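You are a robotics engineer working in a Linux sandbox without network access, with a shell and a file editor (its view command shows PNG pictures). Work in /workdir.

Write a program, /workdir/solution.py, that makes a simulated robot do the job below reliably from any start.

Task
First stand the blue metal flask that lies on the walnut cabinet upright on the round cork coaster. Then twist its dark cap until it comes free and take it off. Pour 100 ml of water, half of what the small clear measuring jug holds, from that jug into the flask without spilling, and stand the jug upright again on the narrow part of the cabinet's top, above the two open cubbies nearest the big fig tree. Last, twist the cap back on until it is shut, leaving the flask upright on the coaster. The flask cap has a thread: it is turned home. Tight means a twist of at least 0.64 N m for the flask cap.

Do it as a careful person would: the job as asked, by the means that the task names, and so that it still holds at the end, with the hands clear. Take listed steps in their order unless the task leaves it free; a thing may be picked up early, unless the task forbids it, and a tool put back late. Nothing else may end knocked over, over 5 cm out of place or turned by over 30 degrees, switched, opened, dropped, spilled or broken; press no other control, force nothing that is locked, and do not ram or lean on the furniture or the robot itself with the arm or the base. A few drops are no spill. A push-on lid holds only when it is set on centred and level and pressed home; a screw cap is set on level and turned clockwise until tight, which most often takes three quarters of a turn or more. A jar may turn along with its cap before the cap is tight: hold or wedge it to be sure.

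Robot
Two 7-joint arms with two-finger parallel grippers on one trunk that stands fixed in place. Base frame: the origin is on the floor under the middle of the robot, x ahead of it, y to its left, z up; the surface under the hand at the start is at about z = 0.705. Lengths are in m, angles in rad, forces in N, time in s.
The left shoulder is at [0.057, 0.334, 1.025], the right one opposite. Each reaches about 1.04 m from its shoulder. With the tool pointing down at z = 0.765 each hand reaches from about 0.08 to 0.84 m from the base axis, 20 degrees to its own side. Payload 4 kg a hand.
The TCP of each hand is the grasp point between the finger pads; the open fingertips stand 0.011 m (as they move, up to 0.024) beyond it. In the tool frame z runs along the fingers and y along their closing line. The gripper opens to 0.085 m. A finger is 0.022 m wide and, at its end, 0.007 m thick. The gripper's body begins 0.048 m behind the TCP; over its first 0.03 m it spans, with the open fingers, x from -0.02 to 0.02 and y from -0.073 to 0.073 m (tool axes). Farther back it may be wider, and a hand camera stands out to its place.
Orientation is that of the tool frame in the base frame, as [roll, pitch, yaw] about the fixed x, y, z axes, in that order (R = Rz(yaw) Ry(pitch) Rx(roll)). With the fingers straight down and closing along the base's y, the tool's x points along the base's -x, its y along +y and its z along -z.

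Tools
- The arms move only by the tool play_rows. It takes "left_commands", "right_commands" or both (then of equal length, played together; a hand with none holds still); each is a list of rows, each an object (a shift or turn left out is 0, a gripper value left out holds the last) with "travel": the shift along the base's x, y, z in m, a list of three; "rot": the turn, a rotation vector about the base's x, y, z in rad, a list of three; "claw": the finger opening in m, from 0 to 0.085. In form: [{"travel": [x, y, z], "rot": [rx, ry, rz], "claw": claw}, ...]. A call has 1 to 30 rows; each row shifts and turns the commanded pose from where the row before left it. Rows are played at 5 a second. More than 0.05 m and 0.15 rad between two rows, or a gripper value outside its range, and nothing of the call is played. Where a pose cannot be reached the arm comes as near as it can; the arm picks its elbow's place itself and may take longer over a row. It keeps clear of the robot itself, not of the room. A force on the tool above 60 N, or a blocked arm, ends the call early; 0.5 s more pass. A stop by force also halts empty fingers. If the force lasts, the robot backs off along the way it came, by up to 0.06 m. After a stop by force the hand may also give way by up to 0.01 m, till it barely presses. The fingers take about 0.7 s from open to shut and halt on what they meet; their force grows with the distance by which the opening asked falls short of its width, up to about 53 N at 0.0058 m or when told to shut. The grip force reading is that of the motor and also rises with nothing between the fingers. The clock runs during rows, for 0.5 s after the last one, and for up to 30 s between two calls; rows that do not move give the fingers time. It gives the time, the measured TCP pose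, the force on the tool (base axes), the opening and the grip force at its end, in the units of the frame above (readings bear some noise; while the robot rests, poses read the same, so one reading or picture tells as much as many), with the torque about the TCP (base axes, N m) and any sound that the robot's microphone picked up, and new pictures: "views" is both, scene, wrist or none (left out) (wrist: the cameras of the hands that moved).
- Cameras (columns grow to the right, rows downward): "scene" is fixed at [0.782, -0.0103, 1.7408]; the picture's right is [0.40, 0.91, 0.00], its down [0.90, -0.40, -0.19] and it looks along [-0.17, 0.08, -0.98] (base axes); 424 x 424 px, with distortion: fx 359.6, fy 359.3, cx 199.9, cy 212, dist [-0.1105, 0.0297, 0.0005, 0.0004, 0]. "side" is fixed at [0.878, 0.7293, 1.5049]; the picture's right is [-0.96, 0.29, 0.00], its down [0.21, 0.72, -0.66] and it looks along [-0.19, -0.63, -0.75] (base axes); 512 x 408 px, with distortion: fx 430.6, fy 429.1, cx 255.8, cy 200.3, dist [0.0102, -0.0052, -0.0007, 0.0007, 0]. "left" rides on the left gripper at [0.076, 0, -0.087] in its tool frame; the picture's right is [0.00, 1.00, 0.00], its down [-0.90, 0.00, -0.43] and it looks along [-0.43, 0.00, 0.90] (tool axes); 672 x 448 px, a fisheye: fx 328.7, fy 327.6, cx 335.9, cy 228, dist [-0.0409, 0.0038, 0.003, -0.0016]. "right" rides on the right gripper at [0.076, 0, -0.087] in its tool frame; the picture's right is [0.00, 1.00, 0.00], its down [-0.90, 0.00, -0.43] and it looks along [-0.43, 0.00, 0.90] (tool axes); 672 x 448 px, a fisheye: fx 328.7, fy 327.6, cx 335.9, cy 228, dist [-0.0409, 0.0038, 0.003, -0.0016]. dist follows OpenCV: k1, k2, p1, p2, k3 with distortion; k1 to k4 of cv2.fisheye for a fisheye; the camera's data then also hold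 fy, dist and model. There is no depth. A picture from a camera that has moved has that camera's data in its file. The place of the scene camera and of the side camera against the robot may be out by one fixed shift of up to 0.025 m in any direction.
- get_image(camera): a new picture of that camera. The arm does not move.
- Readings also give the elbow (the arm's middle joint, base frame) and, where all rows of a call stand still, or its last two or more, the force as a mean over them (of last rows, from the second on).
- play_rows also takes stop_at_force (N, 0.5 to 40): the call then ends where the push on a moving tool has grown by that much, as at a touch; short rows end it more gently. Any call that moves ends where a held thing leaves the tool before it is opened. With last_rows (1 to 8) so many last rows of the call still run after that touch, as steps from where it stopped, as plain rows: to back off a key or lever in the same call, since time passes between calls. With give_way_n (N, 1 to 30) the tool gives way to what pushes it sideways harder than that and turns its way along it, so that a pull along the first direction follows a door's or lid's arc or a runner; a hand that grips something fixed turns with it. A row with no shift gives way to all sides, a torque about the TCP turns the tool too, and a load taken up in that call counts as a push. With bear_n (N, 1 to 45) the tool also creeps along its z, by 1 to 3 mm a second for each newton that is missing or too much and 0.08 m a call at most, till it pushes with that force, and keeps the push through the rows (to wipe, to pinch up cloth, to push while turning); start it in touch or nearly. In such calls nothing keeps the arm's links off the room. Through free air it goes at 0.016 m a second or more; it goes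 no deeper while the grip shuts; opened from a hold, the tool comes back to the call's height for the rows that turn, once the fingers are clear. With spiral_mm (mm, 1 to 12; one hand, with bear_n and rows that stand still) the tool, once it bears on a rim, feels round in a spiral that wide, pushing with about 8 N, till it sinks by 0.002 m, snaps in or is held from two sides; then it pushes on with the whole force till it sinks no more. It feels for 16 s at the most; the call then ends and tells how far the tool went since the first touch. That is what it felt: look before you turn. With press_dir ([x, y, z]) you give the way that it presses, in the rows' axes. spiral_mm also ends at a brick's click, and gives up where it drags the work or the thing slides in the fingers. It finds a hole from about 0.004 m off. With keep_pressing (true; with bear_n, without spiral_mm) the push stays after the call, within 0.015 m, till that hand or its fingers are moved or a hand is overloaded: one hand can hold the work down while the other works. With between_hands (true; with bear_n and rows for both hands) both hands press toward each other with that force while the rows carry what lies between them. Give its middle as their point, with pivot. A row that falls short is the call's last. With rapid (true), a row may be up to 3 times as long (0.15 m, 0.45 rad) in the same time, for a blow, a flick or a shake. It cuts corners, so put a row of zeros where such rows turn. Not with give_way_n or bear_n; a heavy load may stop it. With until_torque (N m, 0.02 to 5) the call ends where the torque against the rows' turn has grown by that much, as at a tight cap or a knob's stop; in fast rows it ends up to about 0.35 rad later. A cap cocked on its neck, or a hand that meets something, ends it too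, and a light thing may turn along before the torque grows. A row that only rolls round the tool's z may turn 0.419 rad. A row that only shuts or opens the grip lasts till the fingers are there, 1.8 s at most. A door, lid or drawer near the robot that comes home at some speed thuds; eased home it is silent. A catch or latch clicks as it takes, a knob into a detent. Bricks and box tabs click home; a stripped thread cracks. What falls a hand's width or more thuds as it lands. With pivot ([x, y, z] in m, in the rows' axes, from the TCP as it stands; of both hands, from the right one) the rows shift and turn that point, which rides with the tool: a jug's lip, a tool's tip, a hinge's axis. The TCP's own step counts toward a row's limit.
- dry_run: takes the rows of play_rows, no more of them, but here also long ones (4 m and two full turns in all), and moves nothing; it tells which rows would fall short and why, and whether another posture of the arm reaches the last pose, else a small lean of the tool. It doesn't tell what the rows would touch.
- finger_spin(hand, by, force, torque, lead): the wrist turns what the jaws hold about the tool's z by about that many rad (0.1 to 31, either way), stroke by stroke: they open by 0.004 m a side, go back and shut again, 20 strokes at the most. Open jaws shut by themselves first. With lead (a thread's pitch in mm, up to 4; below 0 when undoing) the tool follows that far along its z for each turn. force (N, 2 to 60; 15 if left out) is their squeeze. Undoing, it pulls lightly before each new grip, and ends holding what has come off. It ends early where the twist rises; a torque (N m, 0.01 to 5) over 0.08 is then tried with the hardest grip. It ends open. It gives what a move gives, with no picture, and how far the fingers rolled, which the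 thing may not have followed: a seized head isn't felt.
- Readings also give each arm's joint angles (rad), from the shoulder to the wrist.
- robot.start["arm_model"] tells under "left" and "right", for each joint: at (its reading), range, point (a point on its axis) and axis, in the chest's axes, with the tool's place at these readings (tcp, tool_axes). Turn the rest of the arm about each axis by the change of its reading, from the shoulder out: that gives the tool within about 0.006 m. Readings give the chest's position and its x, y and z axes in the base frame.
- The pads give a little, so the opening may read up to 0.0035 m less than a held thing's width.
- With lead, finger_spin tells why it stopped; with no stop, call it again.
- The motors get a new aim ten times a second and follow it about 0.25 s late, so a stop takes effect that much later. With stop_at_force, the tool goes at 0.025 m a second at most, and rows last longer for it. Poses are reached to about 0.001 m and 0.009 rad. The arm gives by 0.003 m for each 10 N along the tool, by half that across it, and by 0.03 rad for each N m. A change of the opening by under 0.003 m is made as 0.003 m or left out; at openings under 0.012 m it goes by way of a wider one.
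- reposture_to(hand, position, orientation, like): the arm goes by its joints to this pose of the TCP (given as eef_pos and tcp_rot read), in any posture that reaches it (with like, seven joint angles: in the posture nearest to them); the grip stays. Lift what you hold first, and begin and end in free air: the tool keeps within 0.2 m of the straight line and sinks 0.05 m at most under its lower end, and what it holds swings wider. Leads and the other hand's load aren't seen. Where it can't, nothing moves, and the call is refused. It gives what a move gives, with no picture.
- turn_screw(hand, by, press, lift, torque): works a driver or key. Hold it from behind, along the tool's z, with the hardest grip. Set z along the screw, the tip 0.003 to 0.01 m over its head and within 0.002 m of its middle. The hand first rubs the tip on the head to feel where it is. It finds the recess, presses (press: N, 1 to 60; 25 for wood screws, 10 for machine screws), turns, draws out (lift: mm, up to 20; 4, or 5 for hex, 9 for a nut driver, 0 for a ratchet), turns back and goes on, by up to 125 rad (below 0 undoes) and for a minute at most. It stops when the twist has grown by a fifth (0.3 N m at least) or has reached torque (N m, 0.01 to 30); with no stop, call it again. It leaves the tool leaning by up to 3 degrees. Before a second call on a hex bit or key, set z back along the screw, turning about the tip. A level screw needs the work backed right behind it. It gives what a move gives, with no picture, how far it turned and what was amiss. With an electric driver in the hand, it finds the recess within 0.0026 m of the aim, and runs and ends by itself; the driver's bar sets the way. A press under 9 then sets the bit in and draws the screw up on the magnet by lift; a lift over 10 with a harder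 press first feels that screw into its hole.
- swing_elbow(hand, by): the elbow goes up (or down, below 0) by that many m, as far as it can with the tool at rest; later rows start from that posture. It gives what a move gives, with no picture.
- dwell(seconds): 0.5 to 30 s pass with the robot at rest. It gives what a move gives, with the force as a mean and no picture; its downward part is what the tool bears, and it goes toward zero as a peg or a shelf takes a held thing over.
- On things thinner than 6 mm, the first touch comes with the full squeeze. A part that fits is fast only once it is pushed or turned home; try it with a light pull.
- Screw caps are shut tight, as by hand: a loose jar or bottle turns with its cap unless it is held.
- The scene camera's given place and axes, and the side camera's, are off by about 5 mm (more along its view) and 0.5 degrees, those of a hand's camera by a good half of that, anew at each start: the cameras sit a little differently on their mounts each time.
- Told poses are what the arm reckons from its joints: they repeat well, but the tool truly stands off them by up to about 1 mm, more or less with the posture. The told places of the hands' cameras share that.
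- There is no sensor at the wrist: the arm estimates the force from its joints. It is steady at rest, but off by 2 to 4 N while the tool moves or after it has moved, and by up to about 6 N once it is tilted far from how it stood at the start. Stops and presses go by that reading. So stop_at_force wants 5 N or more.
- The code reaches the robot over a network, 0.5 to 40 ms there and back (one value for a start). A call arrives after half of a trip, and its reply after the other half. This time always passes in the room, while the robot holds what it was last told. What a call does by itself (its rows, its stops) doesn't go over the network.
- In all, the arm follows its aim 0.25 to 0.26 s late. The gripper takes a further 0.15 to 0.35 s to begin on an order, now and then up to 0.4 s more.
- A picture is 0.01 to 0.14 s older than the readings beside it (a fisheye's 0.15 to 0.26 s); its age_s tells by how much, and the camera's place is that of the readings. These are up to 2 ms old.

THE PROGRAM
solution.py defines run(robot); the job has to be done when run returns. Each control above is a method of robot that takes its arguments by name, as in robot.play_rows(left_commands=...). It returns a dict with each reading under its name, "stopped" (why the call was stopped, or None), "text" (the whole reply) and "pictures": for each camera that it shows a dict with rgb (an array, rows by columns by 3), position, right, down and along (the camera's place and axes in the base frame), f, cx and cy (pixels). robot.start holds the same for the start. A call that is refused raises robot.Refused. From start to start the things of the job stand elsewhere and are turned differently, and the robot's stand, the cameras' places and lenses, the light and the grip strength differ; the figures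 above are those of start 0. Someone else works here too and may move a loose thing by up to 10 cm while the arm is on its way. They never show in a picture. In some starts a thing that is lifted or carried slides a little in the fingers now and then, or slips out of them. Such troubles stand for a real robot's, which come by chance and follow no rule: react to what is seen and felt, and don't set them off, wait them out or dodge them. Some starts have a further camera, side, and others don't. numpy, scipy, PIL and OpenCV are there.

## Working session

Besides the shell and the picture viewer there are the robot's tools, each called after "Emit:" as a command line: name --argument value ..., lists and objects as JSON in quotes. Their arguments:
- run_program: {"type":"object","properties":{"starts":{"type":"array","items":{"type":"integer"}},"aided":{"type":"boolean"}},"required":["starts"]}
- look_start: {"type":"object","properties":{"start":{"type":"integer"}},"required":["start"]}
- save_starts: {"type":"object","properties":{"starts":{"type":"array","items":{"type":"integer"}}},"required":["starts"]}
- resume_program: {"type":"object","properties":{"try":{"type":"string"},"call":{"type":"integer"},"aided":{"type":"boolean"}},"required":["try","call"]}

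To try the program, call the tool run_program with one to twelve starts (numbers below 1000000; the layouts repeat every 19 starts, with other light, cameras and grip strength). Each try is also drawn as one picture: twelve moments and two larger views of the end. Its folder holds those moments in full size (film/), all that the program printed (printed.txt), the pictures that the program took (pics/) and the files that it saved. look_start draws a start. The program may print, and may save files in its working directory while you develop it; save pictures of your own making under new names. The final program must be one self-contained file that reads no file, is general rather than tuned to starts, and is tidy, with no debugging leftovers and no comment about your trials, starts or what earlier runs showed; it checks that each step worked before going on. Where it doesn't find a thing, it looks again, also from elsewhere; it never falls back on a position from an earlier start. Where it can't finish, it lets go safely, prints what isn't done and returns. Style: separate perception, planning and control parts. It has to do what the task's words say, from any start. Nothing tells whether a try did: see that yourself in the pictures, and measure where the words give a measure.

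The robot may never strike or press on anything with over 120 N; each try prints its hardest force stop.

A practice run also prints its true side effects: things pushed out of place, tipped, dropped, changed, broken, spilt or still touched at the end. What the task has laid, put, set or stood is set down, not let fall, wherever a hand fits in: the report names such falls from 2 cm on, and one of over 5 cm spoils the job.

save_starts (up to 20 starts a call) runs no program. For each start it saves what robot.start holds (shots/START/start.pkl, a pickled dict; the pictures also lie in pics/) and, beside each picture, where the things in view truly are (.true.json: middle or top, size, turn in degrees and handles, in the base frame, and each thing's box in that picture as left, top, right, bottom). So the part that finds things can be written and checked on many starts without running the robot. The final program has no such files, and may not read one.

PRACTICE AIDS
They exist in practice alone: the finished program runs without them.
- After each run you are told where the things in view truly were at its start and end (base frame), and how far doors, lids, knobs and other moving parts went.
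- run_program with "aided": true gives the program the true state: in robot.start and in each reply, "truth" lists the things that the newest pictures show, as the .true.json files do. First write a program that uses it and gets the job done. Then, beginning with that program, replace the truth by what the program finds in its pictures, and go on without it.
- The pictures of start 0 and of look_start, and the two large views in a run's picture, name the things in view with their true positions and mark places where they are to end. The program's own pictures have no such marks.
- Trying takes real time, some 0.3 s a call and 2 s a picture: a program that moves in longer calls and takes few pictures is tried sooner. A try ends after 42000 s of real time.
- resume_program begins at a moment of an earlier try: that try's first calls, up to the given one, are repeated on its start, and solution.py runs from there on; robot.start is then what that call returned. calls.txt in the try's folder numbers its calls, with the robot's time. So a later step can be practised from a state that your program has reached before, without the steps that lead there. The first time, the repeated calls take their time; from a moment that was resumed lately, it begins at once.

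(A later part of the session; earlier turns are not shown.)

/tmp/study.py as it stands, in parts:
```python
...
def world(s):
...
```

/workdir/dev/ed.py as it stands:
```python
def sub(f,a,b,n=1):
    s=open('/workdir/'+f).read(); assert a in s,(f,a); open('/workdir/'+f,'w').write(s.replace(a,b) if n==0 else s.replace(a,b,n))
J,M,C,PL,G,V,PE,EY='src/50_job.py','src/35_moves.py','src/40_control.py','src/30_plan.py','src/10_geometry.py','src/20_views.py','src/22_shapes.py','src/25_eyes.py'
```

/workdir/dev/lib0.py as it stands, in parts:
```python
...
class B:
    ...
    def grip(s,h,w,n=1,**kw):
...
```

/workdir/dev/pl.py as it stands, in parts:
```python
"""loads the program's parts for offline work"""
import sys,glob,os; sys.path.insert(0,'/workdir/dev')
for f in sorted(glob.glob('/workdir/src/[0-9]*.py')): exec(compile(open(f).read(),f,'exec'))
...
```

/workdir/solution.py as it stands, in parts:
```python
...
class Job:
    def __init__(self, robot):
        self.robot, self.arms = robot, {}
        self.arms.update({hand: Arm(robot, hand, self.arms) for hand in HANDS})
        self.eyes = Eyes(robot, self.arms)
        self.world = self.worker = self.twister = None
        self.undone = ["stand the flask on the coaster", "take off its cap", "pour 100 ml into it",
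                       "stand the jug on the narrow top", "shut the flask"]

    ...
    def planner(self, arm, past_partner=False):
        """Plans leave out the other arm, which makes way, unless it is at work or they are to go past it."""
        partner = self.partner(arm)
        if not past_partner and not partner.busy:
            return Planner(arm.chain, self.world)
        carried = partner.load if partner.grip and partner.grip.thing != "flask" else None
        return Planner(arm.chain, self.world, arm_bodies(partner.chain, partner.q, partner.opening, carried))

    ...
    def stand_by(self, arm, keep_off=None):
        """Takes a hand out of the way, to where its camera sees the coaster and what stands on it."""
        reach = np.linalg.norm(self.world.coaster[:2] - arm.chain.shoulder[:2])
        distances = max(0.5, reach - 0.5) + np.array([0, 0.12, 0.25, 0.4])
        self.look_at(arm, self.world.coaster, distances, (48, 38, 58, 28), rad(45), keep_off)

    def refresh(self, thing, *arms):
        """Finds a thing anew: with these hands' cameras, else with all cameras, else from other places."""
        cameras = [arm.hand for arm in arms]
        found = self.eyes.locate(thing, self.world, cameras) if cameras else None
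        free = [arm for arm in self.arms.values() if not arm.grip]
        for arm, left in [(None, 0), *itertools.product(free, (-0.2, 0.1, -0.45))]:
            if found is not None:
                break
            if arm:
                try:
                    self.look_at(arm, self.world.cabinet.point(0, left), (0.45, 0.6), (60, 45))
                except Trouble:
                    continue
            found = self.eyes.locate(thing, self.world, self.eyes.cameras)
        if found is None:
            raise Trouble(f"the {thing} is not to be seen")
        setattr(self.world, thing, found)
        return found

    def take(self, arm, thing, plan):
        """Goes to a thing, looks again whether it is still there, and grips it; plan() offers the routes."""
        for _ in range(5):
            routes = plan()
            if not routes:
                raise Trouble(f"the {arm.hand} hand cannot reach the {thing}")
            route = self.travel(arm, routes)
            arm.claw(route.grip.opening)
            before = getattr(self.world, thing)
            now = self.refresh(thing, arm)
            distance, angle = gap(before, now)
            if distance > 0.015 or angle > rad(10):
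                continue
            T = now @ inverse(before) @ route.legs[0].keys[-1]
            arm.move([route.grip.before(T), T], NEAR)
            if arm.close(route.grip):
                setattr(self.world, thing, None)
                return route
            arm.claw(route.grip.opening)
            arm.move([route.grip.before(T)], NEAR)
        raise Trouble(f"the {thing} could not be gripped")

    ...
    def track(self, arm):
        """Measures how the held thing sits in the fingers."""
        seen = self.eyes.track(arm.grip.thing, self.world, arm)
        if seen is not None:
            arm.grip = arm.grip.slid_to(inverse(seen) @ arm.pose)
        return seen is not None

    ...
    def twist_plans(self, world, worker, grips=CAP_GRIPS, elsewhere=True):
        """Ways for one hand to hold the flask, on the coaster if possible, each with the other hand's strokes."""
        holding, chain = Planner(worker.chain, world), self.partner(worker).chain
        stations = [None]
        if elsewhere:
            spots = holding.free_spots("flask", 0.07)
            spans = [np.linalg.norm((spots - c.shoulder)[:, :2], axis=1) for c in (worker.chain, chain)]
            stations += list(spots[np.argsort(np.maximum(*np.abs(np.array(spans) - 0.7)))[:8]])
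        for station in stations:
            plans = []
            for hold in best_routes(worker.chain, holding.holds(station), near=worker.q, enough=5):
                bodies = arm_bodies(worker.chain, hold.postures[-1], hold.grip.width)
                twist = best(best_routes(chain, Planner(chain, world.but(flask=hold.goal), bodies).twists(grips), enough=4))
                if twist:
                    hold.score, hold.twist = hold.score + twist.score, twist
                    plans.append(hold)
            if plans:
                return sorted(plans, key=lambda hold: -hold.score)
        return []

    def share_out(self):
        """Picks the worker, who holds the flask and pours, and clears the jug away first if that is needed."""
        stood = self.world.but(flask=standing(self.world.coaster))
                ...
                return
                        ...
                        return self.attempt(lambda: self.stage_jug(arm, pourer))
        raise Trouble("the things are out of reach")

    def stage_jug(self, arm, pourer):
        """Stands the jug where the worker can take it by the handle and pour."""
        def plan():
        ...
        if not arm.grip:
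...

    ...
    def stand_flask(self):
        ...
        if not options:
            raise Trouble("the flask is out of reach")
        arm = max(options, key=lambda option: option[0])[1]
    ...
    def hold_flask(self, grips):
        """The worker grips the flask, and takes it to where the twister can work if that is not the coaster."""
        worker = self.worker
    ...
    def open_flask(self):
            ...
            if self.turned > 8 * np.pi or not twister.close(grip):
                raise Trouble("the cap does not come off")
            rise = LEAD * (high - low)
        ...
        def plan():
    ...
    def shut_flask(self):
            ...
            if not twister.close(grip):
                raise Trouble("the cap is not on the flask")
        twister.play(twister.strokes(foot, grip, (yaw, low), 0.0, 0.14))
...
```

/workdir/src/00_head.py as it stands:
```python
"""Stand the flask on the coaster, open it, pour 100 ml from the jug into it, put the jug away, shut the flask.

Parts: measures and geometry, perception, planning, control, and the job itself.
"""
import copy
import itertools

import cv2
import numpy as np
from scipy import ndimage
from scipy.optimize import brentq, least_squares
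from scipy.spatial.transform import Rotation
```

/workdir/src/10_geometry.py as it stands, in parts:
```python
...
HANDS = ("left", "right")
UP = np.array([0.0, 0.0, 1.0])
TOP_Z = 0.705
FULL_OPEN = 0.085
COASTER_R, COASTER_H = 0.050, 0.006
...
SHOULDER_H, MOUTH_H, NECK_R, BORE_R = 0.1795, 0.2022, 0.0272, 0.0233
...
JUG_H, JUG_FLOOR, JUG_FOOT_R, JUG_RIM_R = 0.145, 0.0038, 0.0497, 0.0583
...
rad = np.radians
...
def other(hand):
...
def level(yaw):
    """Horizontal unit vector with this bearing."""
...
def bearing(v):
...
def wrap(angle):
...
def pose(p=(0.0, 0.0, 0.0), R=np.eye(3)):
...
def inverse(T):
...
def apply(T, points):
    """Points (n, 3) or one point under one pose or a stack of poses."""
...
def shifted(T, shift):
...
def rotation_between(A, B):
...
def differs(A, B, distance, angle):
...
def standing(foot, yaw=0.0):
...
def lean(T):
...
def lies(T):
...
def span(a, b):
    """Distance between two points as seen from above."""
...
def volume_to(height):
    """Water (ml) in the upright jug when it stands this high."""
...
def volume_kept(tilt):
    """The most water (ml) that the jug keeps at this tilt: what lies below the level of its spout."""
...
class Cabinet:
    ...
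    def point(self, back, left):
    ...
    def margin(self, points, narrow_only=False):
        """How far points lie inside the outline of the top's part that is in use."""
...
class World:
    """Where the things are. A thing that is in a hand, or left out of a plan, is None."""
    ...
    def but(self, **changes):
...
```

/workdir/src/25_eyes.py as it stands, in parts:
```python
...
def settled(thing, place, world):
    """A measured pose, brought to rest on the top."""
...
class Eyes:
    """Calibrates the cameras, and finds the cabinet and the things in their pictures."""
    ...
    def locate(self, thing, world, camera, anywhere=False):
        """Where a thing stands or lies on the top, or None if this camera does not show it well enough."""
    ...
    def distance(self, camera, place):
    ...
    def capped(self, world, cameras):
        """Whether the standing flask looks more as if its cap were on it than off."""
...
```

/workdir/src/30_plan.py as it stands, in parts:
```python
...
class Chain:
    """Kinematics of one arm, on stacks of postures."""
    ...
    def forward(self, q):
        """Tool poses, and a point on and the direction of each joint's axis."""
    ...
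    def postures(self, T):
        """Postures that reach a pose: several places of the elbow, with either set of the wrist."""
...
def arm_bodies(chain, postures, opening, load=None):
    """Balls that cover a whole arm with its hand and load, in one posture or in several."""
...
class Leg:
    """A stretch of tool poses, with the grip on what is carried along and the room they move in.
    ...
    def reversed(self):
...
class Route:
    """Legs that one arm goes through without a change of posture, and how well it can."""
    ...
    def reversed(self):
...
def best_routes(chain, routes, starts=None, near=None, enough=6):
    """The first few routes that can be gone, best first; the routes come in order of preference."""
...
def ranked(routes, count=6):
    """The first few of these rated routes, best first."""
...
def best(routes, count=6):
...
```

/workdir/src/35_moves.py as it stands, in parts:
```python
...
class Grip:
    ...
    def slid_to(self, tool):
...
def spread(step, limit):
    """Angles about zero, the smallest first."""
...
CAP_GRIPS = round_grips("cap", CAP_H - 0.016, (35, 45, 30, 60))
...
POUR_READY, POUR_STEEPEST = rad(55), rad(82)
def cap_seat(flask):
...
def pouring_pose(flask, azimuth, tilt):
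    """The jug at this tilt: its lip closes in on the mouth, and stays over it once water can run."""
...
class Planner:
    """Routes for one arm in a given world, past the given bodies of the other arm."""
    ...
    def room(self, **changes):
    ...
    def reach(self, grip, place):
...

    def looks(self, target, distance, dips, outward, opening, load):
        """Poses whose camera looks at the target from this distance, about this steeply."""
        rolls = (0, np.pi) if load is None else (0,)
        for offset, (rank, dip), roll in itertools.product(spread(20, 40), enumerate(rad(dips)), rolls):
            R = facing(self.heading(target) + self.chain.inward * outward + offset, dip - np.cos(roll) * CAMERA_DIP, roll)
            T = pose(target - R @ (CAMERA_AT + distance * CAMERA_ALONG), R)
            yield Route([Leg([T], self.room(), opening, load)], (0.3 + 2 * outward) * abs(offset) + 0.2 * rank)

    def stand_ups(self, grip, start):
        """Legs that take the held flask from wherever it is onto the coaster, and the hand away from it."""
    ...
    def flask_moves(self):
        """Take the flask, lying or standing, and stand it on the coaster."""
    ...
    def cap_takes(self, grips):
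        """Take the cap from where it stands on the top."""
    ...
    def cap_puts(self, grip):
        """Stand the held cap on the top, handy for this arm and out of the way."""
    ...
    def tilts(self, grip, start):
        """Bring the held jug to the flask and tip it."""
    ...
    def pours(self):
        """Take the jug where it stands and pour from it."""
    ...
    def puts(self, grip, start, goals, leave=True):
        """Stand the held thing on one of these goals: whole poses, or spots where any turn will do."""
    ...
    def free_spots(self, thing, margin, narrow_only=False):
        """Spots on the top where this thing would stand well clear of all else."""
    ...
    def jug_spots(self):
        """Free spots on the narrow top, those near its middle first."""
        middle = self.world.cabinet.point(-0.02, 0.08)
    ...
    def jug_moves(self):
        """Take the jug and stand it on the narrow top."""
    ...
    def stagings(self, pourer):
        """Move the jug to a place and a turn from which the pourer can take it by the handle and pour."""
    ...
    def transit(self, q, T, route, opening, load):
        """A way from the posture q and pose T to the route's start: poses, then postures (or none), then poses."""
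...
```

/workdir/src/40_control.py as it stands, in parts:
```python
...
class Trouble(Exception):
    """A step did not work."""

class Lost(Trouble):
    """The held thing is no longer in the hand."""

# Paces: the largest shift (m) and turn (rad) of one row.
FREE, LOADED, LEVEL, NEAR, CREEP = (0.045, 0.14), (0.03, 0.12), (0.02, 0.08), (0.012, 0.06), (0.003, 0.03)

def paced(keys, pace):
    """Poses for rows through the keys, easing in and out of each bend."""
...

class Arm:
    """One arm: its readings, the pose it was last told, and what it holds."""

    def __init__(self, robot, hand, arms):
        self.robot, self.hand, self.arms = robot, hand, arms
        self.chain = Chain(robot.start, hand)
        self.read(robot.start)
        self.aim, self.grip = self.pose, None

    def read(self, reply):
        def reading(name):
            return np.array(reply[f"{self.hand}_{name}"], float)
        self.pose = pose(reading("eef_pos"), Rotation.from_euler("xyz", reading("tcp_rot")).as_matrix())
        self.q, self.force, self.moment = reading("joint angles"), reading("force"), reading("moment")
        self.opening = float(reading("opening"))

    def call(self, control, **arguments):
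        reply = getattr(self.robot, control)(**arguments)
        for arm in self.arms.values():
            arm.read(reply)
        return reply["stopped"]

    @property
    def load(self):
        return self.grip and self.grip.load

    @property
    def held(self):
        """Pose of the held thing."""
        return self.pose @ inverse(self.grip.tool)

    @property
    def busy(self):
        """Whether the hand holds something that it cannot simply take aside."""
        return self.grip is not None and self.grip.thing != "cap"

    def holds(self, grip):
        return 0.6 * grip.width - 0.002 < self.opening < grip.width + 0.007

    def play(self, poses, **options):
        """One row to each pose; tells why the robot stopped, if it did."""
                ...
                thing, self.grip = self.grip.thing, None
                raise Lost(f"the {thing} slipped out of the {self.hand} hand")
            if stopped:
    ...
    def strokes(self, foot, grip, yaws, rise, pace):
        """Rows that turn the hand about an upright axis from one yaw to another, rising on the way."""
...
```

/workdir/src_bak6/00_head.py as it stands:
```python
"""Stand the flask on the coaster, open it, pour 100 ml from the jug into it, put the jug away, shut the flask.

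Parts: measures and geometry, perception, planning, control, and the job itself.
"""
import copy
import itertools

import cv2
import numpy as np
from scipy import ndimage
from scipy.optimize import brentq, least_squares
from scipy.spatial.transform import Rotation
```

```bash
cd /workdir && python3 - <<'P'
import sys; sys.path.insert(0,'dev')
from ed import *
s=open(C).read()
i=s.index('class Arm:')
s=s[:i]+'''class Arm:
    """One arm: its readings, the pose it was last told, and what it holds.

    engaged is the grip by which the fingers stand about a thing; grip is set only while they hold it.
    """

    def __init__(self, robot, hand, arms):
        self.robot, self.hand, self.arms = robot, hand, arms
        self.chain, self.calls = Chain(robot.start, hand), 0
        self.read(robot.start)
        self.aim, self.grip, self.engaged, self.taken_from = self.pose, None, None, None

    def read(self, reply):
        def reading(name):
            return np.array(reply[f"{self.hand}_{name}"], float)
        self.pose = pose(reading("eef_pos"), Rotation.from_euler("xyz", reading("tcp_rot")).as_matrix())
        self.q, self.opening = reading("joint angles"), float(reading("opening"))

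    def call(self, control, **arguments):
        """Tells why the robot stopped, if it did."""
        try:
            reply = getattr(self.robot, control)(**arguments)
        except self.robot.Refused as refusal:
            raise Refusal(f"the {self.hand} arm refused {control}: {refusal}") from refusal
        self.calls += 1
        for arm in self.arms.values():
            arm.read(reply)
        return reply["stopped"]

    @property
    def held(self):
        """Pose of the held thing."""
        return self.pose @ inverse(self.grip.tool)

    def holds(self, grip):
        return 0.6 * grip.width - 0.002 < self.opening < grip.width + 0.007

    def play(self, poses, **options):
        """One row to each pose; tells why the robot stopped, if it did."""
        for k in range(0, len(poses), 30):
            part = [self.aim, *poses[k:k + 30]]
            rows = [{"travel": (B[:3, 3] - A[:3, 3]).tolist(), "rot": rotation_between(A, B).tolist()}
                    for A, B in zip(part, part[1:])]
            stopped = self.call("play_rows", **{self.hand + "_commands": rows}, **options)
            self.aim = self.pose if stopped else part[-1]
            if self.grip and not self.holds(self.grip):
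                thing, self.grip = self.grip.thing, None
                raise Trouble(f"the {thing} slipped out of the {self.hand} hand")
            if stopped:
                return stopped
        return None

    def go(self, keys, pace, **options):
        return self.play(paced([self.aim, *keys], pace), **options)

    def move(self, keys, pace):
        """Goes through the keys and makes sure of the last."""
        stopped = self.go(keys, pace)
        if stopped:
            raise Trouble(f"the {self.hand} hand was {stopped}")
        if differs(self.pose, keys[-1], 0.015, 0.08):
            self.go([self.pose], NEAR)
            raise Trouble(f"the {self.hand} hand did not get where it should")
        if differs(self.pose, keys[-1], 0.0018, 0.02):
            self.aim = self.pose
            self.go(keys[-1:], NEAR)

    def lower(self, T, force):
        """Creeps down to T unless something bears the hand up first; a stop counts once it is felt twice."""
        stop = np.inf
        while self.go([T], CREEP, stop_at_force=force) and stop - self.pose[2, 3] > 0.003:
            stop = self.pose[2, 3]
            if stop - T[2, 3] < 0.006:
                break

    def feel_for_hole(self):
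        """Presses down lightly and circles until the held thing sinks."""
        self.play([self.aim] * 3, bear_n=10, spiral_mm=6, press_dir=(-UP).tolist())
        self.aim = self.pose

    def reposture(self, stops, goal):
        """Goes by the joints through these postures, in pieces short enough to keep to the checked path."""
        ahead = [q for a, b in zip(stops, stops[1:]) for q in np.linspace(a, b, 2 + int(np.abs(b - a).max() / 1.6))[1:]]
        while ahead:
            T = self.chain.forward(ahead[0][None])[0][0] if len(ahead) > 1 else goal
            try:
                stopped = self.call("reposture_to", hand=self.hand, position=T[:3, 3].tolist(), like=ahead[0].tolist(),
                                    orientation=Rotation.from_matrix(T[:3, :3]).as_euler("xyz").tolist())
            except Refusal:
                if np.abs(ahead[0] - self.q).max() < 0.4:
                    raise
                ahead.insert(0, (ahead[0] + self.q) / 2)
                continue
            self.aim = self.pose if stopped else T
            if stopped:
                raise Trouble(f"the {self.hand} arm was {stopped}")
            ahead.pop(0)

    def claw(self, opening):
        if abs(opening - self.opening) > 0.002:
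            self.call("play_rows", **{self.hand + "_commands": [{"claw": opening}]})

    def enter(self, grip, T):
        """Brings the open fingers about a thing."""
        self.engaged = grip
        self.move([grip.before(T), T], NEAR)

    def close(self):
        """Shuts the fingers; True if they hold something of the right width."""
        self.claw(0.0)
        self.grip = self.engaged if self.holds(self.engaged) else None
        return self.grip is not None

    def release(self):
        self.grip = None
        self.claw(self.engaged.opening)

    def let_go(self):
        """Opens the fingers and draws them back."""
        self.release()
        grip, self.engaged = self.engaged, None
        self.move([grip.before(self.aim)], NEAR)

    def wait(self, seconds):
        self.call("dwell", seconds=seconds)

    def swing(self, foot, yaws, rise, step, **options):
        """Turns the hand about the axis of a flask with its foot here, from one yaw to another, rising on the way."""
        count = max(2, int(np.ceil(abs(yaws[1] - yaws[0]) / step)))
        tool = (self.grip or self.engaged).tool
        return self.play([cap_seat(standing(foot + f * rise * UP, yaws[0] + f * (yaws[1] - yaws[0]))) @ tool
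                          for f in np.arange(1, count + 1) / count], **options)
'''
s=s.replace('''class Lost(Trouble):
    """The held thing is no longer in the hand."""''','''class Refusal(Trouble):
    """The robot would not make a move; nothing has moved."""''')
open(C,'w').write(s)
P
cat > src/45_crew.py <<'E'
# ----------------------------------------------------------------------------------------------
# Control: both arms with their eyes
# ----------------------------------------------------------------------------------------------

class Crew:
    """Moving about, looking for things, taking them and setting them down."""

    def __init__(self, robot):
        self.arms = {}
        self.arms.update({hand: Arm(robot, hand, self.arms) for hand in HANDS})
        self.eyes, self.world = Eyes(robot, self.arms), None

    def partner(self, arm):
        return self.arms[other(arm.hand)]

    def nearest(self, point):
        return sorted(self.arms.values(), key=lambda arm: span(arm.chain.shoulder, point))

    def planner(self, arm, past_partner=False):
        """Plans leave out the other arm, which makes way, unless it is at work or they are to go past it."""
        partner = self.partner(arm)
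        if not past_partner and not partner.engaged:
            return Planner(arm.chain, self.world)
        bodies = arm_bodies(partner.chain, partner.q, partner.opening, partner.grip if self.hangs(partner) else None)
        return Planner(arm.chain, self.world, bodies)

    def hangs(self, arm):
        """Whether the hand holds something that nothing else bears."""
        thing = arm.grip and arm.grip.thing
        return bool(thing) and getattr(self.world, thing) is None and not (thing == "cap" and self.world.capped)

    # Moving about

    def make_way(self, arm, route):
        """Sends the other arm aside if this arm's route comes near it; False if it finds no way."""
        partner = self.partner(arm)
        swept = arm_bodies(arm.chain, route.postures[::3], FULL_OPEN, route.legs[-1].load)
        own = arm_bodies(partner.chain, partner.q, partner.opening)
        gaps = np.linalg.norm(own[:, None, :3] - swept[:, :3], axis=2) - own[:, 3:] - swept[:, 3]
        return bool(partner.engaged) or gaps.min() > 0.06 or self.stand_by(partner, swept)

    def travel(self, arm, routes, make_way=True):
        """Goes to the start of the first of these routes to which there is a way; None if there is none."""
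        for route in routes:
            if make_way and not self.make_way(arm, route):
                continue
            way = self.planner(arm, True).transit(arm.q, arm.aim, route, arm.opening, arm.grip)
            if way:
                (out, postures, back), pace = way, LOADED if arm.grip else FREE
                arm.move(out, pace)
                with contextlib.suppress(Refusal):
                    if postures:
                        arm.reposture(postures, back[0])
                        arm.move(back, pace)
                    return route
        return None

    def travel_to(self, arm, routes, what):
        route = self.travel(arm, routes)
        if route is None:
            raise Trouble(f"the {arm.hand} hand finds no way to {what}")
        return route

    def onward(self, arm, routes, what, enough=6, suits=lambda route: True):
        """The best of these routes from the posture that the arm is in, if possible one that suits."""
        routes = best_routes(arm.chain, routes, arm.q, enough=enough)
        for route in itertools.chain(filter(suits, routes[::1 + enough // 7]), routes):
            if self.make_way(arm, route):
                return route
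        raise Trouble(f"the {arm.hand} hand finds no way to {what}")

    def look_at(self, arm, target, distances, dips, outward=0.0, keep_off=None):
        planner = self.planner(arm, True)
        if keep_off is not None:
            planner.bodies = np.concatenate([planner.bodies, keep_off + [0, 0, 0, 0.05]])
        looks = itertools.chain(*(planner.looks(target, d, dips, outward, arm.opening) for d in distances))
        return self.travel(arm, best_routes(arm.chain, looks, near=arm.q, enough=10), False) is not None

    def stand_by(self, arm, keep_off=None):
        """Takes a hand out of the way, to where its camera sees the coaster and what stands on it."""
        distances = max(0.5, span(self.world.seat, arm.chain.shoulder) - 0.5) + np.array([0, 0.12, 0.25, 0.4])
        return any(self.look_at(arm, self.world.seat, distances, (48, 38, 58, 28), rad(outward), keep_off)
                   for outward in (45, 70, 20))

    # Looking

    def sees(self, camera, thing, anywhere=False):
        """Looks for a thing with one camera. From afar, only a clear change of its place is taken over."""
        found, known = self.eyes.locate(thing, self.world, camera, anywhere), getattr(self.world, thing)
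        if found is None:
            return False
        doubt = 0.025 if camera == "scene" else 0.012 * (self.eyes.distance(camera, found) > 0.48)
        if known is None or not doubt or differs(found, known, doubt, 14 * doubt):
            setattr(self.world, thing, found)
        return True

    def glance(self):
        """Checks from above that what was left on the top is still in its place."""
        for thing in ("flask", "jug", "cap", "coaster"):
            covered = thing == "coaster" and self.world.flask is not None and span(self.world.flask[:3, 3], self.world.seat) < 0.03
            if getattr(self.world, thing) is not None and not covered:
                self.sees("scene", thing)

    def find(self, thing, *arms):
        """Looks for a thing from where these hands and the scene camera are, and then from elsewhere."""
        if not any(self.sees(camera, thing) for camera in (*(arm.hand for arm in arms), "scene")):
            self.search(thing)

    def search(self, thing):
        """Goes round with a free hand's camera: to where the thing was last seen, then over the whole top."""
        known, cabinet = getattr(self.world, thing), self.world.cabinet
        targets = [cabinet.point(*spot) for spot in ((0, -0.2), (0, 0.12), (-0.3, -0.45))]
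        for target in targets if known is None else [known[:3, 3], *targets]:
            for arm in self.nearest(target):
                if not arm.engaged and self.look_at(arm, target + 0.05 * UP, (0.42, 0.55, 0.7), (60, 45, 35)):
                    if self.sees(arm.hand, thing, True) or self.sees("scene", thing, True):
                        return
        raise Trouble(f"the {thing} is not to be seen")

    def track(self, arm):
        """Measures how the held thing sits in the fingers."""
        seen = self.eyes.track(arm.grip.thing, self.world, arm, HANDS if arm.grip.thing == "jug" else [arm.hand])
        if seen is not None:
            arm.grip = arm.grip.slid_to(inverse(seen) @ arm.pose)

    # Taking and setting down

    def take(self, arm, thing, plan):
        """Goes to a thing, looks whether it is still there, and grips it; plan() offers the routes."""
        for attempt in range(5):
            route, planned = self.travel_to(arm, plan(), f"the {thing}"), getattr(self.world, thing)
            arm.claw(route.grip.opening)
            if not self.sees(arm.hand, thing) and attempt < 2:
                self.search(thing)
                continue
            place = getattr(self.world, thing)
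            if differs(planned, place, 0.015, rad(10)):
                self.glance()
                continue
            arm.enter(route.grip, place @ inverse(planned) @ route.legs[0].keys[-1])
            if arm.close():
                setattr(self.world, thing, None)
                arm.taken_from = arm.held
                return route
            arm.let_go()
        raise Trouble(f"the {thing} could not be gripped")

    def set_down(self, arm, goal):
        """Lowers the held thing, which hangs over its goal, until it is borne there; the hand keeps hold."""
        thing = arm.grip.thing
        self.track(arm)
        for _ in range(3):
            arm.move([shifted(goal @ arm.grip.tool, 0.025 * UP)], NEAR)
            arm.lower(shifted(goal @ arm.grip.tool, -0.002 * UP), 10)
            self.track(arm)
            if abs(lean(arm.held) - lean(goal)) < rad(4) and arm.held[2, 3] < goal[2, 3] + 0.03:
                setattr(self.world, thing, settled(thing, arm.held, self.world))
                return
        raise Trouble(f"the {thing} does not come to stand")

    def carry(self, arm, goals, what, leave=True, **choice):
        """Takes the held thing to one of these goals and stands it there."""
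        route = self.onward(arm, self.planner(arm).puts(arm.grip, arm.held, goals, leave), what, **choice)
        arm.move(route.legs[0].keys[1:-1], LEVEL)
        self.set_down(arm, route.goal)
        if leave:
            arm.let_go()

    def unload(self, arm):
        """Frees a hand; what hangs in it is stood where it came from, or else on a free spot."""
        if self.hangs(arm):
            thing = arm.grip.thing
            with contextlib.suppress(Trouble):
                arm.move([shifted(arm.aim, 0.04 * UP)], NEAR)
        if self.hangs(arm):
            self.track(arm)
            spots = sorted(self.planner(arm).free_spots(thing, 0.07), key=lambda spot: span(spot, arm.pose[:3, 3]))
            sources = [] if arm.taken_from is None else [arm.taken_from]
            self.carry(arm, sources + spots[:30], f"a place for the {thing}")
        elif arm.engaged:
            arm.let_go()
E
cat > src/50_job.py <<'E'
# ----------------------------------------------------------------------------------------------
# The job
# ----------------------------------------------------------------------------------------------

POUR_ML, SHORT_ML, JUG_ML = 100.0, 22.0, 200.0
LEAD, THREAD = 0.004 / (2 * np.pi), rad(450)
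TIGHT_NM = 1.1


class Job(Crew):
    """The steps of the job. The worker holds the flask and pours; the twister sees to the cap."""

    STEPS, TROUBLES = 30, 8

    def __init__(self, robot):
        super().__init__(robot)
        self.worker = self.twister = None
        self.shared = self.shut = False
        self.filled, self.to_keep, self.poured, self.pourings = None, None, 0.0, 0
        self.unscrewed = 0.0

    def run(self):
        troubles, upset = 0, False
        for _ in range(self.STEPS):
            try:
                step = self.survey if self.world is None else self.recover if upset else self.next_step()
                if step is None:
                    break
                step()
                upset = False
            except Trouble as trouble:
                print(f"Trouble: {trouble}.")
                troubles, upset = troubles + 1, True
                if troubles == self.TROUBLES:
                    break

    def next_step(self):
        """What is to be done next, as things stand now."""
        self.glance()
        if not self.shared:
            return self.share_out
        if not self.on_coaster():
            return self.stand_flask
        if not self.has_water():
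            return self.open_flask if self.world.capped else self.pour
        if not self.jug_is_away():
            return self.move_jug_away
        return None if self.shut else self.shut_flask

    def on_coaster(self):
        flask = self.world.flask
        return flask is not None and not lies(flask) and span(flask[:3, 3], self.world.seat) < 0.013

    def has_water(self):
        return self.poured > POUR_ML - SHORT_ML or self.pourings > 2

    def jug_is_away(self):
        return self.world.jug is not None and self.world.cabinet.margin(self.world.jug[:3, 3], True) > JUG_RIM_R

    def undone(self):
        seen = self.world is not None and self.world.coaster is not None
        done = {"stand the flask on the coaster": seen and self.on_coaster(),
                "take off its cap": seen and (self.pourings or not self.world.capped),
                "pour 100 ml into it": abs(self.poured - POUR_ML) < SHORT_ML,
                "stand the jug on the narrow top": self.pourings and self.jug_is_away(),
                "shut the flask again": self.shut}
        return [part for part, is_done in done.items() if not is_done]

    def clear_hands(self):
        """Sets down what the hands hold and takes them away from the things."""
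        arms = sorted(self.arms.values(), key=lambda arm: arm is self.worker)
        for arm in arms:
            self.unload(arm)
        for arm in arms:
            if arm.pose[2, 3] < TOP_Z + 0.27:
                self.stand_by(arm)

    def recover(self):
        self.clear_hands()
        for thing in ("flask", "jug"):
            self.find(thing, *self.arms.values())
        self.sees("scene", "coaster")
        if self.world.cap is None and not lies(self.world.flask) and self.unscrewed > THREAD / 2:
            self.world.capped = self.eyes.capped(self.world, HANDS)
        self.shared = False

    def wind_down(self):
        for _ in range(2):
            with contextlib.suppress(Trouble):
                if self.world is not None and self.world.coaster is not None:
                    self.clear_hands()
                break
        if self.undone():
            print(f"Not done: {'; '.join(self.undone())}.")

    # Survey, and who does what

    def survey(self):
        cabinet = self.eyes.cabinet()
        if cabinet is None:
            for arm in self.arms.values():
                arm.move([shifted(arm.aim, (-0.05, 0.0, 0.04))], FREE)
            raise Trouble("the cabinet is not to be seen")
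        self.world = World(cabinet)
        try:
            for thing in [thing for thing in ("coaster", "flask", "jug") if not self.sees("scene", thing)]:
                self.search(thing)
            jug = self.world.jug[:3, 3]
            for arm in self.nearest(jug):
                if self.look_at(arm, jug + 0.08 * UP, (0.30, 0.38), (65, 55, 45)):
                    self.find("jug", arm)
                    self.sees(arm.hand, "coaster")
                    break
        except Trouble:
            self.world = None
            raise

    def twist_plans(self, world, worker, elsewhere=True):
        """Ways for one hand to hold the flask, on the coaster if possible, each with the other hand's strokes."""
        holding, chain = Planner(worker.chain, world), self.partner(worker).chain
        stations = [None]
        if elsewhere:
            spots = holding.free_spots("flask", 0.07)
            awkward = np.maximum(*(np.abs(span(spots, c.shoulder) - 0.7) for c in (worker.chain, chain)))
            stations += list(spots[np.argsort(awkward)[:8]])
        for station in stations:
            plans = []
            for hold in best_routes(worker.chain, holding.holds(station), near=worker.q, enough=5):
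                bodies = arm_bodies(worker.chain, hold.postures[-1], hold.grip.width)
                twists = Planner(chain, world.but(flask=hold.goal), bodies).twists(CAP_GRIPS)
                twist = best(best_routes(chain, twists, enough=4))
                if twist:
                    hold.score += twist.score
                    plans.append(hold)
            if plans:
                return ranked(plans)
        return []

    def share_out(self):
        """Picks the worker, and moves the jug first if it is in the way or out of the worker's reach."""
        stood = self.world.but(flask=standing(self.world.seat), capped=True, cap=None)
        arms = sorted(self.nearest((self.world.seat + self.world.jug[:3, 3]) / 2), key=lambda arm: arm is not self.worker)
        for elsewhere, worker in itertools.product((False, True), arms):
            self.worker, self.twister, self.shared = worker, self.partner(worker), True
            pourer = Planner(worker.chain, stood.but(capped=False))
            if self.twist_plans(stood, worker, elsewhere):
                if self.has_water() or best(pourer.pours(), 1) or best(pourer.stagings(pourer), 1):
                    return
            for arm in [] if self.has_water() else arms:
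                for move in itertools.islice(Planner(arm.chain, self.world).stagings(pourer), 3):
                    if self.twist_plans(stood.but(jug=move.goal), worker, elsewhere):
                        return self.stage_jug(arm, pourer)
        self.shared = False
        raise Trouble("the things are out of reach")

    def stage_jug(self, arm, pourer):
        """Stands the jug where the worker can take it by the handle and pour."""
        route = self.take(arm, "jug", lambda: ranked(self.planner(arm).stagings(pourer), 3))
        self.carry(arm, [route.goal], "a better place for the jug")
        self.find("jug", arm)

    # The flask

    def stand_flask(self):
        plans = {arm: best(Planner(arm.chain, self.world).flask_moves()) for arm in self.arms.values()}
        able = [arm for arm in plans if plans[arm]]
        if not able:
            raise Trouble("the flask is out of reach")
        arm = max(able, key=lambda arm: plans[arm].score + 0.5 * (arm is self.twister))
        self.stand_by(self.partner(arm))
        self.take(arm, "flask", lambda: ranked(self.planner(arm).flask_moves()))
        if lies(arm.held):
            route = self.onward(arm, self.planner(arm).stand_ups(arm.grip, arm.held), "the coaster")
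            arm.move([key for leg in route.legs[:2] for key in leg.keys[1:]], LOADED)
            self.track(arm)
        self.onto_coaster(arm)

    def onto_coaster(self, arm):
        self.glance()
        self.sees(self.partner(arm).hand, "coaster")
        self.carry(arm, [self.world.seat], "the coaster")
        self.find("flask", arm)
        self.sees(arm.hand, "coaster")

    def hold_flask(self):
        """The worker grips the flask, and takes it to where the twister can work if that is not the coaster."""
        worker = self.worker
        self.stand_by(self.twister)
        route = self.take(worker, "flask", lambda: self.twist_plans(self.world, worker))
        if len(route.legs) > 1:
            self.carry(worker, [route.goal], "a place that both hands reach", leave=False)
        self.world.flask = settled("flask", worker.held, self.world)

    def leave_flask(self):
        """The twister makes way, and the worker lets go of the flask on the coaster."""
        self.stand_by(self.twister)
        if span(self.world.flask[:3, 3], self.world.seat) > COASTER_R:
            self.world.flask = None
            self.onto_coaster(self.worker)
        else:
            self.worker.let_go()
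            self.find("flask", self.worker)

    # The cap

    def twist_routes(self, grips):
        return best_routes(self.twister.chain, self.planner(self.twister).twists(grips), near=self.twister.q)

    def reach_cap_on_flask(self):
        """Brings the twister's fingers about the cap; gives the flask's foot and the yaws of the strokes."""
        twister = self.twister
        route = self.travel_to(twister, self.twist_routes(CAP_GRIPS), "the cap")
        twister.claw(FULL_OPEN)
        self.sees(twister.hand, "flask")
        foot = self.world.flask[:3, 3]
        twister.enter(route.grip, cap_seat(standing(foot + self.cap_rise(), route.yaws[0])) @ route.grip.tool)
        return foot, route.yaws

    def cap_rise(self):
        return LEAD * np.clip(self.unscrewed, 0, THREAD) * UP

    def grip_cap(self):
        if not self.twister.close():
            raise Trouble("the cap is not on the flask")

    def cap_is_loose(self):
        """Pulls the cap a little, and sees whether the flask in the other hand comes along."""
        twister, rest, apart = self.twister, self.twister.aim, self.twister.pose[2, 3] - self.worker.pose[2, 3]
        twister.go([shifted(rest, 0.008 * UP)], CREEP)
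        if twister.pose[2, 3] - self.worker.pose[2, 3] - apart > 0.0058:
            return True
        twister.go([rest], CREEP)
        return False

    def unscrew(self, foot, yaws):
        """Turns the cap, stroke by stroke, until it comes free, and stands it on the top."""
        twister, (low, high) = self.twister, yaws
        for _ in range(int(3 * THREAD / (high - low))):
            self.grip_cap()
            twister.swing(foot + self.cap_rise(), (low, high), LEAD * (high - low), 0.13)
            self.unscrewed += high - low
            if self.unscrewed > 0.6 * THREAD and self.cap_is_loose():
                break
            twister.release()
            twister.swing(foot + self.cap_rise(), (high, low), 0.0, 0.14)
        else:
            raise Trouble("the cap does not come off")
        self.world.capped, self.unscrewed, twister.taken_from = False, THREAD, None
        self.take_cap_away(foot, (high, low))

    def take_cap_away(self, foot, yaws):
        twister = self.twister
        twister.move([cap_seat(standing(foot + 0.05 * UP, yaws[0])) @ twister.grip.tool], NEAR)
        twister.swing(foot + 0.05 * UP, yaws, 0.0, 0.14)
        twister.move([shifted(twister.aim, -0.10 * level(yaws[1]))], LOADED)
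        routes = best_routes(twister.chain, self.planner(twister).cap_puts(twister.grip), near=twister.q)
        self.set_down(twister, self.travel_to(twister, routes, "a place for the cap").goal)
        twister.let_go()
        self.find("cap", twister)

    def open_flask(self):
        self.hold_flask()
        self.unscrew(*self.reach_cap_on_flask())
        self.leave_flask()

    def fetch_cap(self):
        """Takes the cap from the top to beside the flask's neck; gives the yaws of the strokes."""
        twister = self.twister
        grips = [route.grip for route in self.twist_routes(CAP_GRIPS)]
        grips = sorted(set(grips), key=grips.index)
        self.take(twister, "cap", lambda: best_routes(twister.chain, self.planner(twister).cap_takes(grips), near=twister.q))
        twister.move([shifted(twister.aim, 0.1 * UP)], LEVEL)
        return self.travel_to(twister, [route.reversed() for route in self.twist_routes([twister.grip])], "the flask").yaws

    def set_cap_on(self, foot, yaws):
        """Lowers the cap over the neck, feeling for it if it meets the rim; tells whether it sits on the thread."""
        twister, (low, high) = self.twister, yaws

        def over(height, yaw):
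            return cap_seat(standing(foot + height * UP, yaw)) @ twister.grip.tool

        def sits():
            return twister.held[2, 3] < cap_seat(standing(foot + self.cap_rise()))[2, 3] + 0.007
        twister.move([over(0.05, low)], LEVEL)
        twister.swing(foot + 0.05 * UP, (low, high), 0.0, 0.14)
        self.track(twister)
        if differs(twister.grip.tool, twister.grip.unslid.tool, 0.005, 0.1):
            return False
        twister.move([over(0.03, high)], NEAR)
        twister.lower(over(LEAD * THREAD - 0.003, high), 8)
        if not sits():
            twister.feel_for_hole()
        return sits()

    def screw(self, foot, yaws):
        """Turns the cap, which the twister holds at the end of a stroke, until two strokes in a row stop."""
        twister, (low, high), stops = self.twister, yaws, 0
        while stops < 2:
            if self.unscrewed < -2 * THREAD:
                raise Trouble("the cap does not get tight")
            limit = TIGHT_NM if self.unscrewed > -0.3 * THREAD else 0.75 * TIGHT_NM
            start = foot + self.cap_rise() - 0.001 * UP
            drop = LEAD * np.clip(self.unscrewed, 0, high - low)
            stopped = twister.swing(start, (high, low), -drop, 0.08, until_torque=limit)
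            yaw = high - wrap(high - bearing(twister.held[:3, 0]))
            self.unscrewed -= high - yaw
            stops = (stops + 1 if high - yaw < rad(25) else 1) if stopped else 0
            twister.release()
            twister.swing(foot + self.cap_rise(), (yaw, high if stops < 2 else low), 0.0, 0.14)
            if stops < 2:
                self.grip_cap()

    def shut_flask(self):
        twister = self.twister
        if not self.world.capped:
            self.find("cap")
        self.hold_flask()
        if self.world.capped:
            foot, yaws = self.reach_cap_on_flask()
            twister.swing(foot + self.cap_rise(), yaws, 0.0, 0.14)
            self.grip_cap()
        for attempt in itertools.count():
            if self.world.capped:
                self.screw(foot, yaws)
                if self.unscrewed < 0.5 * THREAD:
                    break
                print("The cap got stiff too soon and is taken off again.")
                self.unscrew(foot, yaws)
            if attempt == 4:
                raise Trouble("the cap does not go on")
            yaws = self.fetch_cap()
            self.sees(twister.hand, "flask")
            foot = self.world.flask[:3, 3]
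            self.world.capped = self.set_cap_on(foot, yaws)
            if not self.world.capped:
                self.take_cap_away(foot, yaws[::-1])
        self.shut = True
        twister.let_go()
        self.leave_flask()

    # The water

    def pour(self):
        worker, twister = self.worker, self.twister
        if not best(self.planner(worker).pours(), 1):
            return self.stage_jug(worker, self.planner(worker))
        self.take(worker, "jug", lambda: ranked(self.planner(worker).pours(), 24), self.gauge)
        worker.move([shifted(worker.aim, 0.03 * UP - 0.005 * self.world.cabinet.back)], NEAR)
        self.track(worker)
        route = self.onward(worker, self.planner(worker).tilts(worker.grip, worker.held), "pour")
        swept = arm_bodies(worker.chain, route.postures[::3], FULL_OPEN, worker.grip)
        target = apply(self.world.flask, MOUTH_H * UP) - 0.03 * level(route.azimuth)
        self.look_at(twister, target, (0.28, 0.34, 0.42, 0.52), (50, 40, 60, 30), rad(35), swept)
        self.watch_flask()
        worker.move(route.legs[0].keys[1:], LEVEL)
        self.tip(route.azimuth)
        self.put_jug_away(worker)

    def watch_flask(self):
        before = self.world.flask
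        if not self.sees(self.twister.hand, "flask"):
            self.sees("scene", "flask")
        if differs(before, self.world.flask, 0.012, 0.5):
            raise Trouble("the flask is no longer where it was")

    def tip(self, azimuth):
        """Tips the jug till it keeps no more than it is to keep, waits for the stream to end, and rights it."""
        worker = self.worker

        def keys(*tilts):
            return [pouring_pose(self.world.flask, azimuth, tilt) @ worker.grip.tool for tilt in tilts]
        steepest = brentq(lambda tilt: volume_kept(tilt) - self.to_keep, POUR_READY, rad(89))
        brim = min(brentq(lambda tilt: volume_kept(tilt) - self.filled + self.poured, rad(40), rad(89)), steepest) - rad(4)
        self.track(worker)
        worker.move(keys(0, rad(20), rad(40), POUR_READY), LEVEL)
        try:
            self.watch_flask()
            self.track(worker)
            worker.move(keys(POUR_READY), NEAR)
            self.pourings += 1
            rows = paced([worker.aim, *keys(brim)], LEVEL) + paced(keys(brim, steepest), POURING)
            if worker.play(rows):
                raise Trouble("the jug met something while it poured")
            worker.move(keys(steepest), POURING)
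            worker.wait(2.5)
            self.poured = self.filled - self.to_keep
            self.eyes.water = brentq(lambda height: volume_to(height) - self.to_keep, 0, JUG_H)
        finally:
            if worker.grip:
                worker.go(keys(POUR_READY, rad(40), rad(20), 0), LEVEL)

    def gauge(self, arm):
        """Reads the water level in the standing jug; the first reading tells how full it was."""
        seen = self.eyes.gauge(self.world, arm.hand)
        if self.filled is None:
            self.filled = JUG_ML
            self.to_keep = self.filled - POUR_ML

    def put_jug_away(self, arm):
        def leaves_room(route):
            return self.twist_plans(self.world.but(jug=route.goal, capped=True, cap=None), self.worker, False)
        self.track(arm)
        self.carry(arm, self.planner(arm).jug_spots(), "the narrow top", enough=20, suits=leaves_room)
        self.find("jug", arm)
        self.gauge(arm)

    def move_jug_away(self):
        for arm in self.nearest(self.world.jug[:3, 3]):
            if best(self.planner(arm).jug_moves(), 1):
                self.take(arm, "jug", lambda: ranked(self.planner(arm).jug_moves(), 4))
                return self.put_jug_away(arm)
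        raise Trouble("the jug is out of reach")


def run(robot):
    job = Job(robot)
    try:
        job.run()
    finally:
        job.wind_down()
E
python3 - <<'P'
import sys; sys.path.insert(0,'/workdir/dev')
from ed import *
CR='src/45_crew.py'
sub('src/00_head.py','import copy\n','import contextlib\nimport copy\n')
sub('src/00_head.py','brentq, least_squares','brentq')
sub(C,'''FREE, LOADED, LEVEL, NEAR, CREEP = (0.045, 0.14), (0.03, 0.12), (0.02, 0.08), (0.012, 0.06), (0.003, 0.03)''',
'''FREE, LOADED, LEVEL, NEAR = (0.045, 0.14), (0.03, 0.12), (0.02, 0.08), (0.012, 0.06)
CREEP, POURING = (0.003, 0.03), (0.005, 0.011)''')
sub(M,'''    def looks(self, target, distance, dips, outward, opening, load):
        """Poses whose camera looks at the target from this distance, about this steeply."""
        rolls = (0, np.pi) if load is None else (0,)
        for offset, (rank, dip), roll in itertools.product(spread(20, 40), enumerate(rad(dips)), rolls):''','''    def looks(self, target, distance, dips, outward, opening):
        """Poses of an empty hand whose camera looks at the target from this distance, about this steeply."""
        for offset, (rank, dip), roll in itertools.product(spread(20, 40), enumerate(rad(dips)), (0, np.pi)):''')
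sub(M,'''Route([Leg([T], self.room(), opening, load)], (0.3''','''Route([Leg([T], self.room(), opening)], (0.3''')
sub(CR,'''    def take(self, arm, thing, plan):
        """Goes to a thing, looks whether it is still there, and grips it; plan() offers the routes."""''','''    def take(self, arm, thing, plan, inspect=lambda arm: None):
        """Goes to a thing, looks whether it is still there, and grips it; plan() offers the routes."""''')
sub(CR,'''            arm.enter(route.grip, place''','''            inspect(arm)
            arm.enter(route.grip, place''')
P
echo "CR='src/45_crew.py'" >> dev/ed.py; grep -n least_squares src/*.py
```

```text
(no output)
```

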